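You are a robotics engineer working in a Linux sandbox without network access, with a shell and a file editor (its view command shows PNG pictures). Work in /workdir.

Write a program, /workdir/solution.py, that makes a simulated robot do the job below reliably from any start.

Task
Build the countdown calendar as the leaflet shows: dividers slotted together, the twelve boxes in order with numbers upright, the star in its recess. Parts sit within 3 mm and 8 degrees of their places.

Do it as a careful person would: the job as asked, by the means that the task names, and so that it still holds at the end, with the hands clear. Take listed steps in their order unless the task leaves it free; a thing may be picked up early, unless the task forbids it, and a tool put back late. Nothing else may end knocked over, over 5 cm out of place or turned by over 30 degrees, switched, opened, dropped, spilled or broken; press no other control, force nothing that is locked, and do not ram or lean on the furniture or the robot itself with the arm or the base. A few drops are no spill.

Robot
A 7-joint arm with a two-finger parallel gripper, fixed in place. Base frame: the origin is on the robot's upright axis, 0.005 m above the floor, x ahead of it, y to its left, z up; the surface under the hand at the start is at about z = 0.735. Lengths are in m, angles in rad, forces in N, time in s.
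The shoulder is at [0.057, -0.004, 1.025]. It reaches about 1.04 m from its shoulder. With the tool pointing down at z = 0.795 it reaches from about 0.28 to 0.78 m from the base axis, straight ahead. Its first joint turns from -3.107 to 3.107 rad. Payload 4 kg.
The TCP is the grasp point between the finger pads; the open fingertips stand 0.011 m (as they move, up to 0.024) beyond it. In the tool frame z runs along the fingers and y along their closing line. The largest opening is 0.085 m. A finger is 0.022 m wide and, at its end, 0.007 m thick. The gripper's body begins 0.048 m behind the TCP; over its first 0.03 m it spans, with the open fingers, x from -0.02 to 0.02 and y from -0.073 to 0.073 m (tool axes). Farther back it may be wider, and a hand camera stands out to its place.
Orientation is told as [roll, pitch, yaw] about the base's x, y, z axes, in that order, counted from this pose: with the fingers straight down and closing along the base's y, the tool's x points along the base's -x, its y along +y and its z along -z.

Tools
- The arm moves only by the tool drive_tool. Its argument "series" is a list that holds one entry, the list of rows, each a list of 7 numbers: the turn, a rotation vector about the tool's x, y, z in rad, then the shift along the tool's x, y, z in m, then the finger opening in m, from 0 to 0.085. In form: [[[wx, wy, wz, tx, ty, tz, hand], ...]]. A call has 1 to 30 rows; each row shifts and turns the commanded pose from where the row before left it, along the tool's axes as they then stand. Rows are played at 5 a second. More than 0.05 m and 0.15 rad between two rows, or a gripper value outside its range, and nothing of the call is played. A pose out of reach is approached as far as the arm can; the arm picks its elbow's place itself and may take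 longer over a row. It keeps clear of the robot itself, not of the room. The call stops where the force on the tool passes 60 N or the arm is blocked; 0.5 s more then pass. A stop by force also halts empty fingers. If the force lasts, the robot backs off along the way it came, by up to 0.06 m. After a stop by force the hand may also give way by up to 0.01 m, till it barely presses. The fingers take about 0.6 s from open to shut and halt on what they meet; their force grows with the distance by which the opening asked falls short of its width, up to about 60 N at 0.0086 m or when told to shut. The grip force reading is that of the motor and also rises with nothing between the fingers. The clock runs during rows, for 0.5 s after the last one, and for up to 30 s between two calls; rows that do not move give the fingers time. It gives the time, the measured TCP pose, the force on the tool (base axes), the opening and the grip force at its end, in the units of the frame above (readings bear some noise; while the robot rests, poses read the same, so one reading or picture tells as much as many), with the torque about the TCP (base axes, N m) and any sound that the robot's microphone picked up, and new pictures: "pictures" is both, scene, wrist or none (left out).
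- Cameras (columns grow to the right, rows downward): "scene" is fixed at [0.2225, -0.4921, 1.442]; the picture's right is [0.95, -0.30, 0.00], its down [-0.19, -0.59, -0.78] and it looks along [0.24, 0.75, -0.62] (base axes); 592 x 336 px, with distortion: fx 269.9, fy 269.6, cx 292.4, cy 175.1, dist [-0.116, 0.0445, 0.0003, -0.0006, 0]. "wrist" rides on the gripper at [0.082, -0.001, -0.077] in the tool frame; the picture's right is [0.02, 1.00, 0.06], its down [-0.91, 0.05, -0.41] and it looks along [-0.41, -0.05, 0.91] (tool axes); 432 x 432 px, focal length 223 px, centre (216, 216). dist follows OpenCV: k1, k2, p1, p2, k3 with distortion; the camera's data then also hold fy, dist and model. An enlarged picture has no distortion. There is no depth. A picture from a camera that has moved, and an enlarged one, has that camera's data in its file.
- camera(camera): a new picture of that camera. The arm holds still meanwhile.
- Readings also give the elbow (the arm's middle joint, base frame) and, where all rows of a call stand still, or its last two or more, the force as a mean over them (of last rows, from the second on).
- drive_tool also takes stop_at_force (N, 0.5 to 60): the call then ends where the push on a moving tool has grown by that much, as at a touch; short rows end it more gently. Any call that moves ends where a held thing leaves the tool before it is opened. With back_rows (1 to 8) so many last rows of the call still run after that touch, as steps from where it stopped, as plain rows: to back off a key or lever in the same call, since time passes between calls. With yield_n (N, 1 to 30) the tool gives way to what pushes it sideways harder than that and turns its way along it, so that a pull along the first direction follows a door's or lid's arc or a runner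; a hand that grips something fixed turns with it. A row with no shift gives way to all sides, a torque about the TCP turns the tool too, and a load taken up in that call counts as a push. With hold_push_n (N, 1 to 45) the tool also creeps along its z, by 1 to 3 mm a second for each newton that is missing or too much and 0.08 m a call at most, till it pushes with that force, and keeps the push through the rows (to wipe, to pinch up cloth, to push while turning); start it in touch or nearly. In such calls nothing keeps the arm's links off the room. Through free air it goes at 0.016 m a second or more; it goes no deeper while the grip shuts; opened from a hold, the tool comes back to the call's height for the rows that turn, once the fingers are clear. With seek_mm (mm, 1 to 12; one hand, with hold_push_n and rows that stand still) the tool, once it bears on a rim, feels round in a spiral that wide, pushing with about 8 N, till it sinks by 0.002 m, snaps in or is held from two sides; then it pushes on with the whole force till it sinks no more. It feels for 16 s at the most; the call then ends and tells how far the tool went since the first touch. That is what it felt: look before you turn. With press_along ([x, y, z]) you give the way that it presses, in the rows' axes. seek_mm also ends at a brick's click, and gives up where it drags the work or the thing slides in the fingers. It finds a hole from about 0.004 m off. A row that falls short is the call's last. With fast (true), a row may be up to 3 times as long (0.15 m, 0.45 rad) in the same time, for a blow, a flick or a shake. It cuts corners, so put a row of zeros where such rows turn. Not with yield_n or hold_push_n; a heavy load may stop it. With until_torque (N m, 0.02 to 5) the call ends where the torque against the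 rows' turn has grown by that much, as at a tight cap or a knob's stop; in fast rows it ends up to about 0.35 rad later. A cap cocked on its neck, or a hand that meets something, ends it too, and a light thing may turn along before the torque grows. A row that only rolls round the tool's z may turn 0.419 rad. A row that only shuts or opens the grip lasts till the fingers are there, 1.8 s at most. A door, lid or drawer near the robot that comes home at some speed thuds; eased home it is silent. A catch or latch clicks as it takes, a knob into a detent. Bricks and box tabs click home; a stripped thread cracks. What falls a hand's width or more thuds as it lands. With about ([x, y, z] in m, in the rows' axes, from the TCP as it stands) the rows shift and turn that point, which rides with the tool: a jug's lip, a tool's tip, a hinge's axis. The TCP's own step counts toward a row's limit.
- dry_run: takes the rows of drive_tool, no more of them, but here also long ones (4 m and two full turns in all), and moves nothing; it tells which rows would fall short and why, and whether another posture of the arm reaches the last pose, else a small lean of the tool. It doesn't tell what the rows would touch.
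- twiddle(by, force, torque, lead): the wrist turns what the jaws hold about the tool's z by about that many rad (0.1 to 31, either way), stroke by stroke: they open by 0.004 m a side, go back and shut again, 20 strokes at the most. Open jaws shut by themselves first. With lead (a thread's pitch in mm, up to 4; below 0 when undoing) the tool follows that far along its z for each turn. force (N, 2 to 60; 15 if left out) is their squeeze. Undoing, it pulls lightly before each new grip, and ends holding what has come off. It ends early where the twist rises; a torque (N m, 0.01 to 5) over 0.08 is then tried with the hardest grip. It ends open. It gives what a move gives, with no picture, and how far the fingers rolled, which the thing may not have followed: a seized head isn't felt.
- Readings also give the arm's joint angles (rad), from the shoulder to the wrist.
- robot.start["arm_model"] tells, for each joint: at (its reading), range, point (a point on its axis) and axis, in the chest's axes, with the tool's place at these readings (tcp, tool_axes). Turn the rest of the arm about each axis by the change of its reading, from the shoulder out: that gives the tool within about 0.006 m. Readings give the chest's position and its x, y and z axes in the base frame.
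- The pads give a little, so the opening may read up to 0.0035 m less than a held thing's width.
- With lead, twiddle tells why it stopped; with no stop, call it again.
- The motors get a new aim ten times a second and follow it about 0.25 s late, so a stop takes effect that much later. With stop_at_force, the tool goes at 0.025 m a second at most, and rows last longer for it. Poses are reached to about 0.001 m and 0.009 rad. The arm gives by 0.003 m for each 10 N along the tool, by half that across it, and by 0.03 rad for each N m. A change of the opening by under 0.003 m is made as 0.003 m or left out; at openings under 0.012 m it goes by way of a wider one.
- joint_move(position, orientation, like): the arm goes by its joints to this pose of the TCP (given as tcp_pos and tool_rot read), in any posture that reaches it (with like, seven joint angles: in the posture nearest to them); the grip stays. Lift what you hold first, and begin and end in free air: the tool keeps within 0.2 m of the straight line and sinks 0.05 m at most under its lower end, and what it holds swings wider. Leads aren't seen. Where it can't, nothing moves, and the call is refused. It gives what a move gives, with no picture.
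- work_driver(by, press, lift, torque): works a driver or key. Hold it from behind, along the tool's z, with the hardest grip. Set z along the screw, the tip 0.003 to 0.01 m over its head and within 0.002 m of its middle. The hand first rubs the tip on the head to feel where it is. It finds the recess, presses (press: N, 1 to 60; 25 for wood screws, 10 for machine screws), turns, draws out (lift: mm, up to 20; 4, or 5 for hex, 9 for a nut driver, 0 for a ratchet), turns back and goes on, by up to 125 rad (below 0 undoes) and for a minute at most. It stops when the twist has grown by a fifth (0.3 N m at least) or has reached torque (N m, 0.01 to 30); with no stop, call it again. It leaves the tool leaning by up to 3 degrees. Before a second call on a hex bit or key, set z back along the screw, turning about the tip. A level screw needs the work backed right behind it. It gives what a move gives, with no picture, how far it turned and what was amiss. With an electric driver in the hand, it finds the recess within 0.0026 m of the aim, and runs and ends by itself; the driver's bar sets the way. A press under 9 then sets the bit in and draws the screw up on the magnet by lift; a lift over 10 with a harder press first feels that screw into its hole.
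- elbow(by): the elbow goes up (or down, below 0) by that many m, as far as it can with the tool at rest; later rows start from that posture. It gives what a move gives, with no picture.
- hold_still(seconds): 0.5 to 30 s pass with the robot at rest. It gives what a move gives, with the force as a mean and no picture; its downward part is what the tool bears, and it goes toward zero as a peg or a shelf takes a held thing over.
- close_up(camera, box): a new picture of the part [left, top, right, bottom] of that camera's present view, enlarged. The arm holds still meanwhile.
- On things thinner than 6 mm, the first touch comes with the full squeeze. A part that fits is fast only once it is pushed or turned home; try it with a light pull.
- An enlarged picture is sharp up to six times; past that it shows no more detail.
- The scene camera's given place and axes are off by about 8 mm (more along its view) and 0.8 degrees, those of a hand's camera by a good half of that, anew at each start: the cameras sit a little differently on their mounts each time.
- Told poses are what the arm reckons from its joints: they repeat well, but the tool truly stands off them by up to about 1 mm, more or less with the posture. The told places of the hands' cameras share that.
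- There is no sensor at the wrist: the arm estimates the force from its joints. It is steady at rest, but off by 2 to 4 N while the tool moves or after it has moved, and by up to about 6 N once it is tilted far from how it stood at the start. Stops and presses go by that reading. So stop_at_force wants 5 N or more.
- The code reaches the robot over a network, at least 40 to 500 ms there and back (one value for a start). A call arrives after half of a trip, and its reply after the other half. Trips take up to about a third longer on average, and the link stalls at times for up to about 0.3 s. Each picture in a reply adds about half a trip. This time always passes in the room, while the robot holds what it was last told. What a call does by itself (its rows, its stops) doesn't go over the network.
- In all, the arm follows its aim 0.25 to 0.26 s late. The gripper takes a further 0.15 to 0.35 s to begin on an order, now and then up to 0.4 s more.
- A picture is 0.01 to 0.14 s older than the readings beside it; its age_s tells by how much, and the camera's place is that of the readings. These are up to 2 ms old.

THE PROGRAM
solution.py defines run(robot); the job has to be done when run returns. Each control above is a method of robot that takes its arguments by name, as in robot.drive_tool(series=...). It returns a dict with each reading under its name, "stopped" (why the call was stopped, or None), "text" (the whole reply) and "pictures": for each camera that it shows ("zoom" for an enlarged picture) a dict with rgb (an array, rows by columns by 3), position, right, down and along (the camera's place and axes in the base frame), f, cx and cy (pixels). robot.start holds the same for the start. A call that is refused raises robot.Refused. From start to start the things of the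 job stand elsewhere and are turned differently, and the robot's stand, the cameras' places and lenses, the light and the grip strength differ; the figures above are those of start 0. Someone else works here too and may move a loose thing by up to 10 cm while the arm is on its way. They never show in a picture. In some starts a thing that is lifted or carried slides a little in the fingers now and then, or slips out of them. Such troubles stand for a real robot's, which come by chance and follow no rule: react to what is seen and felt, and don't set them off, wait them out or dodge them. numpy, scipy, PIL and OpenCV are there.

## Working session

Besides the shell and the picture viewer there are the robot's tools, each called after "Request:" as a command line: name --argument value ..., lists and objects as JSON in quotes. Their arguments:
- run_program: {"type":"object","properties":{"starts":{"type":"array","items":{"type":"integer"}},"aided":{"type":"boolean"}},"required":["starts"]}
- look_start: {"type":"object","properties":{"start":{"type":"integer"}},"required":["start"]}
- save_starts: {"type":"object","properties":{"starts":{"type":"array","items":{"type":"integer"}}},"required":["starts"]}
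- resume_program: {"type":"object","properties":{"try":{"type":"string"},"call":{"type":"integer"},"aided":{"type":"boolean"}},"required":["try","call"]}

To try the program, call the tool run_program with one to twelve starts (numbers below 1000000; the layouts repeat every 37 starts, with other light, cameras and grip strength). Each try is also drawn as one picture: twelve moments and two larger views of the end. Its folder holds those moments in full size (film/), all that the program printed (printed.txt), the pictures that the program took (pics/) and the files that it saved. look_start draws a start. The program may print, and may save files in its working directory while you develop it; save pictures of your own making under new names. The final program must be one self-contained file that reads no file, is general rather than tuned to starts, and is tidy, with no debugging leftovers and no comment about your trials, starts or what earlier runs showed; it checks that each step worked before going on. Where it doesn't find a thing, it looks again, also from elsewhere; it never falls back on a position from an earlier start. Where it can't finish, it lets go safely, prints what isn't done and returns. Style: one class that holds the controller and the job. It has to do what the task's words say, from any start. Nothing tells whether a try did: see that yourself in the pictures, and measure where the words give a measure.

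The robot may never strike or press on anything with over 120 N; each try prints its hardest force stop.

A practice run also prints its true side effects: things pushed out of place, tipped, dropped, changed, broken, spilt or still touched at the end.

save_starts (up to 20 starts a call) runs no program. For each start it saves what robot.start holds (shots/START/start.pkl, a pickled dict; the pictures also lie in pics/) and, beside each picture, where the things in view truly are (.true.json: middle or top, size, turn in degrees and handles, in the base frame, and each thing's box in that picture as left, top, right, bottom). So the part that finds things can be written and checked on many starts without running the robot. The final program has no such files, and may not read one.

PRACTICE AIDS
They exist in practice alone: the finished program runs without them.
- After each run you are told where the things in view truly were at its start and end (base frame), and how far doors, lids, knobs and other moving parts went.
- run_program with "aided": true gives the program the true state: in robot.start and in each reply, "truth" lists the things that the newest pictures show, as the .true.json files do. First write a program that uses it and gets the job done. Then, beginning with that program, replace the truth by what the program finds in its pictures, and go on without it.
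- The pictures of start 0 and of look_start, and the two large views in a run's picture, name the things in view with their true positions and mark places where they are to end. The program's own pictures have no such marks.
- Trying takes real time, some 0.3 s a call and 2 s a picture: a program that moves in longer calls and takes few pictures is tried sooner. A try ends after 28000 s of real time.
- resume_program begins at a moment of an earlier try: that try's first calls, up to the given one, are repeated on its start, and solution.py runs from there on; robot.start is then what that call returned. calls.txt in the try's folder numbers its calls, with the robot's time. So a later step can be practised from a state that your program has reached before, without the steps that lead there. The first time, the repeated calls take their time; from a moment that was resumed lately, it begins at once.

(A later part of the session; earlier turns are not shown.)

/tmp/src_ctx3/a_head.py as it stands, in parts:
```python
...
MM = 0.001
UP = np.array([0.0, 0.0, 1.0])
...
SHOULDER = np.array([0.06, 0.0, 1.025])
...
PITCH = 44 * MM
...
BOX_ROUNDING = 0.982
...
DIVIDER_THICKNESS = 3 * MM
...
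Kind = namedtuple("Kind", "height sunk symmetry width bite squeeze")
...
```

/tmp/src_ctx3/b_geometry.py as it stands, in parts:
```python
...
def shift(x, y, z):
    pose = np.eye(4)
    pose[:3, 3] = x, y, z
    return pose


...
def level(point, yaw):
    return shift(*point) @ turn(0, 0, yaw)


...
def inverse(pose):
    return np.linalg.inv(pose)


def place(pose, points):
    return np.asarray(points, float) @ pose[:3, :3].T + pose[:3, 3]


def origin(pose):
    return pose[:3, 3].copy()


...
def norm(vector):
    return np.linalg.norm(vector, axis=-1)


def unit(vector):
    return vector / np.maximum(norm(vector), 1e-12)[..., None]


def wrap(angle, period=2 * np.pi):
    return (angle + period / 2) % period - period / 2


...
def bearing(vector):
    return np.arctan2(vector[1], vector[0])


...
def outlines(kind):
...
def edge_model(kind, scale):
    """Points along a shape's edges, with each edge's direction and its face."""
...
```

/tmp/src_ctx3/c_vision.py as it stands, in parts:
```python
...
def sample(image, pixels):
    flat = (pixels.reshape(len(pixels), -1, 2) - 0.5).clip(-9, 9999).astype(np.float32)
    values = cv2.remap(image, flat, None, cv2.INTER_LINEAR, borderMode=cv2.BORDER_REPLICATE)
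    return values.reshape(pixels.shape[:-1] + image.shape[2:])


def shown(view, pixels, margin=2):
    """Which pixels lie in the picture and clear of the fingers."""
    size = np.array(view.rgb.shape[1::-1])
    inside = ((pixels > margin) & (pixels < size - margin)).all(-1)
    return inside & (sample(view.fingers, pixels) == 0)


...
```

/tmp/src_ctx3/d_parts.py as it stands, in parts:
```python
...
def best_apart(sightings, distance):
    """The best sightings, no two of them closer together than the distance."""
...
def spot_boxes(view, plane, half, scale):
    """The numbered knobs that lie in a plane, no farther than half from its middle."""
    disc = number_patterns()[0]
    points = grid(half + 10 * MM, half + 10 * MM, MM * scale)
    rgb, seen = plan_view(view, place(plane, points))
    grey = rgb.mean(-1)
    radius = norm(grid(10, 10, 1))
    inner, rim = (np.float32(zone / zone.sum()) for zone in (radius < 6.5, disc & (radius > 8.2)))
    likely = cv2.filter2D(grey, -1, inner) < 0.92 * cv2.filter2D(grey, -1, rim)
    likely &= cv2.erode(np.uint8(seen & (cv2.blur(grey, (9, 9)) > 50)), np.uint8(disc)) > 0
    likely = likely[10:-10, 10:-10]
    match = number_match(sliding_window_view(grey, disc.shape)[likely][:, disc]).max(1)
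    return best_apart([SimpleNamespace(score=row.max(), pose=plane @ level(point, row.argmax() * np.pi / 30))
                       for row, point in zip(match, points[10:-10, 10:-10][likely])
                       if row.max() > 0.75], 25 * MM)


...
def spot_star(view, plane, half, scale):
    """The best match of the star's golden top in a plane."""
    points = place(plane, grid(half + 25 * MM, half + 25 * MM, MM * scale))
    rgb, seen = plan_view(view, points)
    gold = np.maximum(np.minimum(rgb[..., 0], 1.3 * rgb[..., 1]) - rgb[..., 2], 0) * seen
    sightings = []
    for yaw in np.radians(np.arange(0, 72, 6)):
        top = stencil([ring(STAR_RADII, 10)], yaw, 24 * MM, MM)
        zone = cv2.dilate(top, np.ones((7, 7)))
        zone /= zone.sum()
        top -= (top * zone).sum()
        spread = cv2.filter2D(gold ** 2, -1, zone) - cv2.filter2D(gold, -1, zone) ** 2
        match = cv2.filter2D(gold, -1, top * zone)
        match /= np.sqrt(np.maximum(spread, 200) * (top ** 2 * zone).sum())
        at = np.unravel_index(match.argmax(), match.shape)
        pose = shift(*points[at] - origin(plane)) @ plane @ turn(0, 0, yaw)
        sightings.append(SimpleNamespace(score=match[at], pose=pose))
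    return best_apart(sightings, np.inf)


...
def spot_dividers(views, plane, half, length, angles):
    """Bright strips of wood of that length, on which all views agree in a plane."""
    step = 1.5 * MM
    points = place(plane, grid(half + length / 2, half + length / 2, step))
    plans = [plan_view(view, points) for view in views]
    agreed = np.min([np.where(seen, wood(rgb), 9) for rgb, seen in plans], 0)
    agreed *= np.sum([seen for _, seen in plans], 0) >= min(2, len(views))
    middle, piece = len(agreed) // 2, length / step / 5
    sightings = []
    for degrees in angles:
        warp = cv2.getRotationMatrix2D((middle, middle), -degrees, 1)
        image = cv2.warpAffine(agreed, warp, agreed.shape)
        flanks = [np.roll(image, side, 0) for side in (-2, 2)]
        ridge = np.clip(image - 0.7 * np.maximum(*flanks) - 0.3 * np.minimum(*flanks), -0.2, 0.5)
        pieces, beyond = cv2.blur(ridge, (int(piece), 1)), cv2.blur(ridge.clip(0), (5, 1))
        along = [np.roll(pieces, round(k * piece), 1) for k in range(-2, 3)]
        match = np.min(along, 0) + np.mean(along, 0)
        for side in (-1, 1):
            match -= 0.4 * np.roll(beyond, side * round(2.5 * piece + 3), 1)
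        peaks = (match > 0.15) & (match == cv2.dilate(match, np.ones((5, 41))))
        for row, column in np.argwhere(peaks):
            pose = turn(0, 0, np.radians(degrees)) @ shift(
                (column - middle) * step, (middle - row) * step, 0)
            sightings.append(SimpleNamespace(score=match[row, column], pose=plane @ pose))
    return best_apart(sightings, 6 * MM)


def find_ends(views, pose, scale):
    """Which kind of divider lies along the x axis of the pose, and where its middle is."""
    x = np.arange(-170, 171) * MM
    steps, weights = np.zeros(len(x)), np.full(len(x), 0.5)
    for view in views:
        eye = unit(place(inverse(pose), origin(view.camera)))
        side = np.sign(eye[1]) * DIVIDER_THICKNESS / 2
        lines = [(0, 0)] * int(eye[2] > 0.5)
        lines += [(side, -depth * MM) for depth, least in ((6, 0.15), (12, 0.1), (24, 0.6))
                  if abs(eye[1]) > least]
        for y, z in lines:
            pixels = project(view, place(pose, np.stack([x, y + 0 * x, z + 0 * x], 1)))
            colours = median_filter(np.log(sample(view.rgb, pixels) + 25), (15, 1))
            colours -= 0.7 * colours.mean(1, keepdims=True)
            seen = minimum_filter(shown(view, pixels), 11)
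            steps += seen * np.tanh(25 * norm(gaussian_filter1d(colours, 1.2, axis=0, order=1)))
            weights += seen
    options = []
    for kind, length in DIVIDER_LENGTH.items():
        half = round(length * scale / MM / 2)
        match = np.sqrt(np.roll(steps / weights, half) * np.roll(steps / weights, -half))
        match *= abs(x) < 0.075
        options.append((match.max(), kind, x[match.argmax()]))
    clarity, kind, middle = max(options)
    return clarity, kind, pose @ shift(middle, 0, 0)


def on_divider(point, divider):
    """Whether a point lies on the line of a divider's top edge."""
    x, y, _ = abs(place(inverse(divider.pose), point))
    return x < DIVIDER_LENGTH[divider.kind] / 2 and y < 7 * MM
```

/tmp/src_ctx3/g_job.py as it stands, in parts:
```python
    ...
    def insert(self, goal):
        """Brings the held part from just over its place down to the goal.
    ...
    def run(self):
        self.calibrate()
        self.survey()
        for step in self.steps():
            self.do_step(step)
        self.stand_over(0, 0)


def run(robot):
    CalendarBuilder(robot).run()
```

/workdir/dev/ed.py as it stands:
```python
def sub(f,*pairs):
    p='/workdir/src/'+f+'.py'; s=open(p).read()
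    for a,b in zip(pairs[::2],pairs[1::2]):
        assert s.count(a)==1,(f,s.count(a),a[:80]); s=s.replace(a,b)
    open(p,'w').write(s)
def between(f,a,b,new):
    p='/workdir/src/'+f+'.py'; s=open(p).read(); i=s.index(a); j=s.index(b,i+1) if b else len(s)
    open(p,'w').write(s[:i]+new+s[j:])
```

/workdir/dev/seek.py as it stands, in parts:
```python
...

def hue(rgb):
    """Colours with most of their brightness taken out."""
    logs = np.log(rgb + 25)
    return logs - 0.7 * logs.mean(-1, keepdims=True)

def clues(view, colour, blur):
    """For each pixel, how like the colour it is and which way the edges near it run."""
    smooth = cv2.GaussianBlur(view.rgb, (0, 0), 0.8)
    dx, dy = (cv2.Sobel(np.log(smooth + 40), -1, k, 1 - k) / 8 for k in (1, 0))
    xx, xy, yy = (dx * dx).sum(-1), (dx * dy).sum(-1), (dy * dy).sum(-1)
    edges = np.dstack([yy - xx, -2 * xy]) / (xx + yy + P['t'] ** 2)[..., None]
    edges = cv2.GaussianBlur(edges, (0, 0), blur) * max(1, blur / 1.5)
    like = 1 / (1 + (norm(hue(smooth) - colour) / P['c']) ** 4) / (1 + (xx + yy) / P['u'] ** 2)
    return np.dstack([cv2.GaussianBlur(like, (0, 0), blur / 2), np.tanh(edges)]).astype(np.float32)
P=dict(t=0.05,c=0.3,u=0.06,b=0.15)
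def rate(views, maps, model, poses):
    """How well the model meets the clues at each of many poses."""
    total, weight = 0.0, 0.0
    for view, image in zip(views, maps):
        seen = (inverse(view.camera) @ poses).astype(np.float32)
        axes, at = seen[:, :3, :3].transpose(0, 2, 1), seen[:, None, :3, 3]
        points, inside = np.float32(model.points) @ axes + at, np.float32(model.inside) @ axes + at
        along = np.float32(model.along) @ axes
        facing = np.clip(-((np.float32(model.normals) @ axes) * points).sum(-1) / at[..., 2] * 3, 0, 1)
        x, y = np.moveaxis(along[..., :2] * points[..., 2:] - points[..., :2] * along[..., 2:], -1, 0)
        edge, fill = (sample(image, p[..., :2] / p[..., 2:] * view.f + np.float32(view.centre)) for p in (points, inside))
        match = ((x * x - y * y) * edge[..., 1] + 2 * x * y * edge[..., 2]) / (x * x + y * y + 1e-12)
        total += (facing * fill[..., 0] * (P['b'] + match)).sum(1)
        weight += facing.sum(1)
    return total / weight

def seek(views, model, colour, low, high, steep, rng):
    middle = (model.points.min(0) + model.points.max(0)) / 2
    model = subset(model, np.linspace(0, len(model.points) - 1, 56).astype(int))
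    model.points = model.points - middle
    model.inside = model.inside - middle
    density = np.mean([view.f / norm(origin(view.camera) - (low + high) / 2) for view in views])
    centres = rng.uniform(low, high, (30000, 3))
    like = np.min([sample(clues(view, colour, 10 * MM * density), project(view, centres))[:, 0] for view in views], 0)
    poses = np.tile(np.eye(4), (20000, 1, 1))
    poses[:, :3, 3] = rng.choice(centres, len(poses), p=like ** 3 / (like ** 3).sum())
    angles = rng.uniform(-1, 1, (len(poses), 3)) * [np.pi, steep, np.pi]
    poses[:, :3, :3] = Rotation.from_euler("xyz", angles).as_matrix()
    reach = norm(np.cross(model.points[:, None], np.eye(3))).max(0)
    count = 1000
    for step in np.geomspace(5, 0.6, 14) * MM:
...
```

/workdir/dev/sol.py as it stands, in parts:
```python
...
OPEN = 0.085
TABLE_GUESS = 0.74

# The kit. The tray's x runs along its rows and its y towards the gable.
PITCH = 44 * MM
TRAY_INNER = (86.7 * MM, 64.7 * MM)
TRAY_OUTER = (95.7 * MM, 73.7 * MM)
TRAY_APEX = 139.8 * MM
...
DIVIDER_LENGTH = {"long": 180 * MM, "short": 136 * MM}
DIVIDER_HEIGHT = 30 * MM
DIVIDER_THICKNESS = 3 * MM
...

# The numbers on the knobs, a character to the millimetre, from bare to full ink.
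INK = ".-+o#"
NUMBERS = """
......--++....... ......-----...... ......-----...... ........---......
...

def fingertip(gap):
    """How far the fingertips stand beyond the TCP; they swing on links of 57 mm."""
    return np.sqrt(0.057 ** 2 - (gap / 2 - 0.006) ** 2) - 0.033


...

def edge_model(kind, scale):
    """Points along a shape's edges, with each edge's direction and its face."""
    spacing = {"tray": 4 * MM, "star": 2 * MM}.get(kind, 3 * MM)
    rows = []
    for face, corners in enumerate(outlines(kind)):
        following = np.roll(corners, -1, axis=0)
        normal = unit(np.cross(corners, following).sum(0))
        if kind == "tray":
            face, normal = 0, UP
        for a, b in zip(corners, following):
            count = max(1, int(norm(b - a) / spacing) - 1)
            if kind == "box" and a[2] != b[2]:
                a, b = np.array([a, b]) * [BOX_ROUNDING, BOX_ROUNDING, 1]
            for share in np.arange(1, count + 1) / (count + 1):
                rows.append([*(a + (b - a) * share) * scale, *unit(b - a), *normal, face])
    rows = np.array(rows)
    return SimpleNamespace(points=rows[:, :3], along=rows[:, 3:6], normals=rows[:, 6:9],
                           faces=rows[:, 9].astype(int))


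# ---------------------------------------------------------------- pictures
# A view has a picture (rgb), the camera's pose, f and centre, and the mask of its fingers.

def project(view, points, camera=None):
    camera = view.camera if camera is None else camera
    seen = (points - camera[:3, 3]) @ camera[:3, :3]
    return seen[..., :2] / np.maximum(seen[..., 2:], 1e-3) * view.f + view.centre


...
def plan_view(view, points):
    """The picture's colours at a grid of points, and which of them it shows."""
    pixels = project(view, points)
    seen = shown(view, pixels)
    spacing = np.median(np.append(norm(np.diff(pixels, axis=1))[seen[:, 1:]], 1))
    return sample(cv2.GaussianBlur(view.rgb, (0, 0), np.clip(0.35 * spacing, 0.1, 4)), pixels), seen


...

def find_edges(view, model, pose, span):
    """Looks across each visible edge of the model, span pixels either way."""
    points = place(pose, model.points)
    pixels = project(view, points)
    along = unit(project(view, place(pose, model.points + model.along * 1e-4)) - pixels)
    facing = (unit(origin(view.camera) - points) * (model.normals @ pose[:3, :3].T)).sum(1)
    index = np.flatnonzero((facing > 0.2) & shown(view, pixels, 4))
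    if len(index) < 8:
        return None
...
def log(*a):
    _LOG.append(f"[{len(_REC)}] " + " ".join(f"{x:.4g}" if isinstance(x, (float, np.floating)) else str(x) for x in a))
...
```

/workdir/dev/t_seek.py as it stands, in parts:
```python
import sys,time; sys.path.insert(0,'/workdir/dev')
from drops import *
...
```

```bash
cd /workdir && cat > /tmp/e.py <<'E'
import sys; sys.path.insert(0,'/workdir/dev')
from ed import *
sub('a_head','''TABLE_GUESS = 0.74
''','''TABLE_GUESS = 0.74
# The outermost points of the camera, the knuckles and the wrist, in the tool's axes.
HAND = np.array([*product([0.1], [-0.045, 0.045], [-0.075]),
                 *product([-0.02, 0.02], [-0.07, 0.07], [-0.05]),
                 *product([-0.047, 0.047], [-0.047, 0.047], [-0.12])])
''','''}

# The numbers''','''}
# A divider that lies on its face is taken by its long edges.
FLAT = Kind(DIVIDER_THICKNESS, 0.0, 1, DIVIDER_HEIGHT, DIVIDER_THICKNESS, 3 * MM)
# To be stood up again, it is laid on the gable with its top edge so far over the cells.
OVERHANG = 9.5 * MM

# The numbers''')
sub('b_geometry','''def fingertip(gap):''','''def sideways(yaw, point):
    """Of this yaw of the hand and its opposite, the one that suits the last joint at a point."""
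    middle = bearing(point - SHOULDER) - np.pi
    return middle + wrap(yaw - middle, np.pi)


def fingertip(gap):''')
between('b_geometry','def edge_model',None,'''def edge_model(kind, scale):
    """Points along a shape's edges, each with its edge's direction and a point on its face."""
    spacing = {"tray": 4 * MM, "star": 2 * MM}.get(kind, 3 * MM)
    rows = []
    for face, corners in enumerate(outlines(kind)):
        following = np.roll(corners, -1, axis=0)
        normal = unit(np.cross(corners, following).sum(0))
        if kind == "tray":
            face, normal = 0, UP
        for a, b in zip(corners, following):
            count = max(1, int(norm(b - a) / spacing) - 1)
            inward = np.cross(normal, unit(b - a))
            inward *= min(3.5 * MM, (corners.mean(0) - a) @ inward)
            if kind == "box" and a[2] != b[2]:
                a, b = np.array([a, b]) * [BOX_ROUNDING, BOX_ROUNDING, 1]
            for share in np.arange(1, count + 1) / (count + 1):
                point = (a + (b - a) * share) * scale
                rows.append([*point, *point + inward, *unit(b - a), *normal, face])
    points, inside, along, normals, faces = np.split(np.array(rows), [3, 6, 9, 12], axis=1)
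    return SimpleNamespace(points=points, inside=inside, along=along, normals=normals,
                           faces=faces[:, 0].astype(int))


def subset(model, keep):
    return SimpleNamespace(**{name: values[keep] for name, values in vars(model).items()})
''')
sub('c_vision','''def find_edges(''','''def hue(rgb):
    """Colours with most of their brightness taken out."""
    logs = np.log(rgb + 25)
    return logs - 0.7 * logs.mean(-1, keepdims=True)


def colours_at(views, points):
    """The hues of the points, in all views that show them."""
    pixels = [project(view, points) for view in views]
    return np.concatenate([hue(sample(view.rgb, at))[shown(view, at)]
                           for view, at in zip(views, pixels)])


def find_edges(''','''    return sample(cv2.GaussianBlur(view.rgb, (0, 0), np.clip(0.35 * spacing, 0.1, 4)), pixels), seen
''','''    smooth = cv2.GaussianBlur(view.rgb, (0, 0), np.clip(0.35 * spacing, 0.1, 4))
    return sample(smooth, pixels), seen
''')
sub('d_parts','''    return best_apart([SimpleNamespace(score=row.max(), pose=plane @ level(point, row.argmax() * np.pi / 30))
                       for row, point in zip(match, points[10:-10, 10:-10][likely])
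                       if row.max() > 0.75], 25 * MM)
''','''    sightings = [Sighting(row.max(), plane @ level(point, row.argmax() * np.pi / 30))
                 for row, point in zip(match, points[10:-10, 10:-10][likely]) if row.max() > 0.75]
    return best_apart(sightings, 25 * MM)
''','SimpleNamespace(score=match[at], pose=pose)','Sighting(match[at], pose)',
'SimpleNamespace(score=match[row, column], pose=plane @ pose)','Sighting(match[row, column], plane @ pose)',
'''            colours = median_filter(np.log(sample(view.rgb, pixels) + 25), (15, 1))
            colours -= 0.7 * colours.mean(1, keepdims=True)
''','''            colours = median_filter(hue(sample(view.rgb, pixels)), (15, 1))
''','''def on_divider(''','''def slot_contrast(views, kind, pose, scale):
    """How clearly a divider's slots show where they would be in that pose."""
    depths = np.array([3, 6, 9, 12]) * MM + (kind == "short") * DIVIDER_HEIGHT / 2
    offsets = np.arange(-8, 8.1, 0.5) * MM
    face = np.sign(pose[2, 1]) * DIVIDER_THICKNESS / 2
    points = np.array([[[[slot + x, face, -depth] for x in offsets] for depth in depths]
                       for slot in DIVIDER_SLOTS[kind]])
    contrasts = []
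    for view in views:
        colours = np.log(sample(view.rgb, project(view, place(pose, points * scale))) + 25)
        unlike = np.minimum(*(norm(colours - colours[:, :, [end]]) for end in (0, -1)))
        contrasts.append(np.median(unlike, 1)[:, abs(offsets) < 3 * MM].max(1))
    return np.sqrt(np.max(contrasts, 0)).mean() ** 2


def on_divider(''')
sub('a_head','''DIVIDER_HEIGHT = 30''','''DIVIDER_SLOTS = {"long": (-PITCH, 0.0, PITCH), "short": (-PITCH / 2, PITCH / 2)}
DIVIDER_HEIGHT = 30''')
sub('c_vision','''def project(''','''Sighting = namedtuple("Sighting", "score pose")


def project(''')
open('/workdir/src/d_parts.py','a').write('''

def clues(view, colour, blur):
    """For each pixel, how like the colour it is and which way the edges near it run."""
    smooth = cv2.GaussianBlur(view.rgb, (0, 0), 0.8)
    dx, dy = (cv2.Sobel(np.log(smooth + 40), -1, k, 1 - k) / 8 for k in (1, 0))
    xx, xy, yy = (dx * dx).sum(-1), (dx * dy).sum(-1), (dy * dy).sum(-1)
    edges = np.dstack([yy - xx, -2 * xy]) / (xx + yy + 0.05 ** 2)[..., None]
    edges = cv2.GaussianBlur(edges, (0, 0), blur) * max(1, blur / 1.5)
    like = 1 / (1 + (norm(hue(smooth) - colour) / 0.3) ** 4) / (1 + (xx + yy) / 0.06 ** 2)
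    return np.float32(np.dstack([cv2.GaussianBlur(like, (0, 0), blur / 2), np.tanh(edges)]))


def rate(views, images, model, poses):
    """How well the model meets the clues of the views at each of many poses."""
    total, weight = 0.0, 0.0
    for view, image in zip(views, images):
        seen = np.float32(inverse(view.camera) @ poses)
        axes, at = seen[:, :3, :3].transpose(0, 2, 1), seen[:, None, :3, 3]
        points, inside, along, normals = (
            np.float32(values) @ axes
            for values in (model.points, model.inside, model.along, model.normals))
        points, inside = points + at, inside + at
        facing = np.clip(-3 * (normals * points).sum(-1) / at[..., 2], 1e-6, 1)
        heading = along[..., :2] * points[..., 2:] - points[..., :2] * along[..., 2:]
        x, y = np.moveaxis(unit(heading), -1, 0)
        edge, face = (sample(image, p[..., :2] / p[..., 2:] * view.f + np.float32(view.centre))
                      for p in (points, inside))
        match = (x * x - y * y) * edge[..., 1] + 2 * x * y * edge[..., 2]
        total += (facing * face[..., 0] * (0.15 + match)).sum(1)
        weight += facing.sum(1)
    return total / weight


def spot_fallen(views, model, colour, centres, taken, random):
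    """The likeliest poses, at any tilt, of a body of one colour near the given centres.

    Many random poses are jolted less and less, and the best of them are kept each time. Poses
    whose middle comes close to one of the taken points don't count.
    """
    middle = (model.points.min(0) + model.points.max(0)) / 2
    model = subset(model, np.linspace(0, len(model.points) - 1, 56).astype(int))
    model.points, model.inside = model.points - middle, model.inside - middle
    levers = norm(np.cross(model.points[:, None], np.eye(3))).max(0)
    density = np.mean([view.f / norm(origin(view.camera) - centres.mean(0)) for view in views])
    odds = np.min([sample(clues(view, colour, 10 * MM * density), project(view, centres))[:, 0]
                   for view in views], 0).astype(float) ** 3 + 1e-12
    poses = np.tile(np.eye(4), (20000, 1, 1))
    poses[:, :3, 3] = random.choice(centres, len(poses), p=odds / odds.sum())
    steepest = 0.5 if levers[1] > 50 * MM else 0.8
    angles = random.uniform(-1, 1, (len(poses), 3)) * [np.pi, steepest, np.pi]
    poses[:, :3, :3] = Rotation.from_euler("xyz", angles).as_matrix()
    for step, count in zip(np.geomspace(5, 0.6, 14) * MM, np.geomspace(1000, 28, 14, dtype=int)):
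        images = [clues(view, colour, max(0.7, 0.5 * step * density)) for view in views]
        free = (norm(poses[:, None, :3, 3] - taken) > 12 * MM).all(1)
        poses = poses[np.argsort(-rate(views, images, model, poses) - free)]
        firsts = np.unique(np.round(poses[:, :3, 3] / (6 * MM)), axis=0, return_index=True)[1]
        tries = np.repeat(poses[np.sort(firsts)[:count]], 8000 // count, 0)
        jolts = random.normal(0, 0.6 * step, (len(tries), 6))
        jolts[::8000 // count] = 0
        tries[:, :3, 3] += jolts[:, :3] * [1, 1, 2]
        turns = Rotation.from_rotvec(1.5 * jolts[:, 3:] / levers).as_matrix()
        tries[:, :3, :3] = tries[:, :3, :3] @ turns
        scores = rate(views, images, model, tries).reshape(-1, 8000 // count)
        poses = tries.reshape(*scores.shape, 4, 4)[np.arange(len(scores)), scores.argmax(1)]
    return best_apart([Sighting(score, pose @ shift(*-middle))
                       for score, pose in zip(scores.max(1), poses)], 0)[:5]
''')
E
python3 /tmp/e.py
```

```text
(no output)
```

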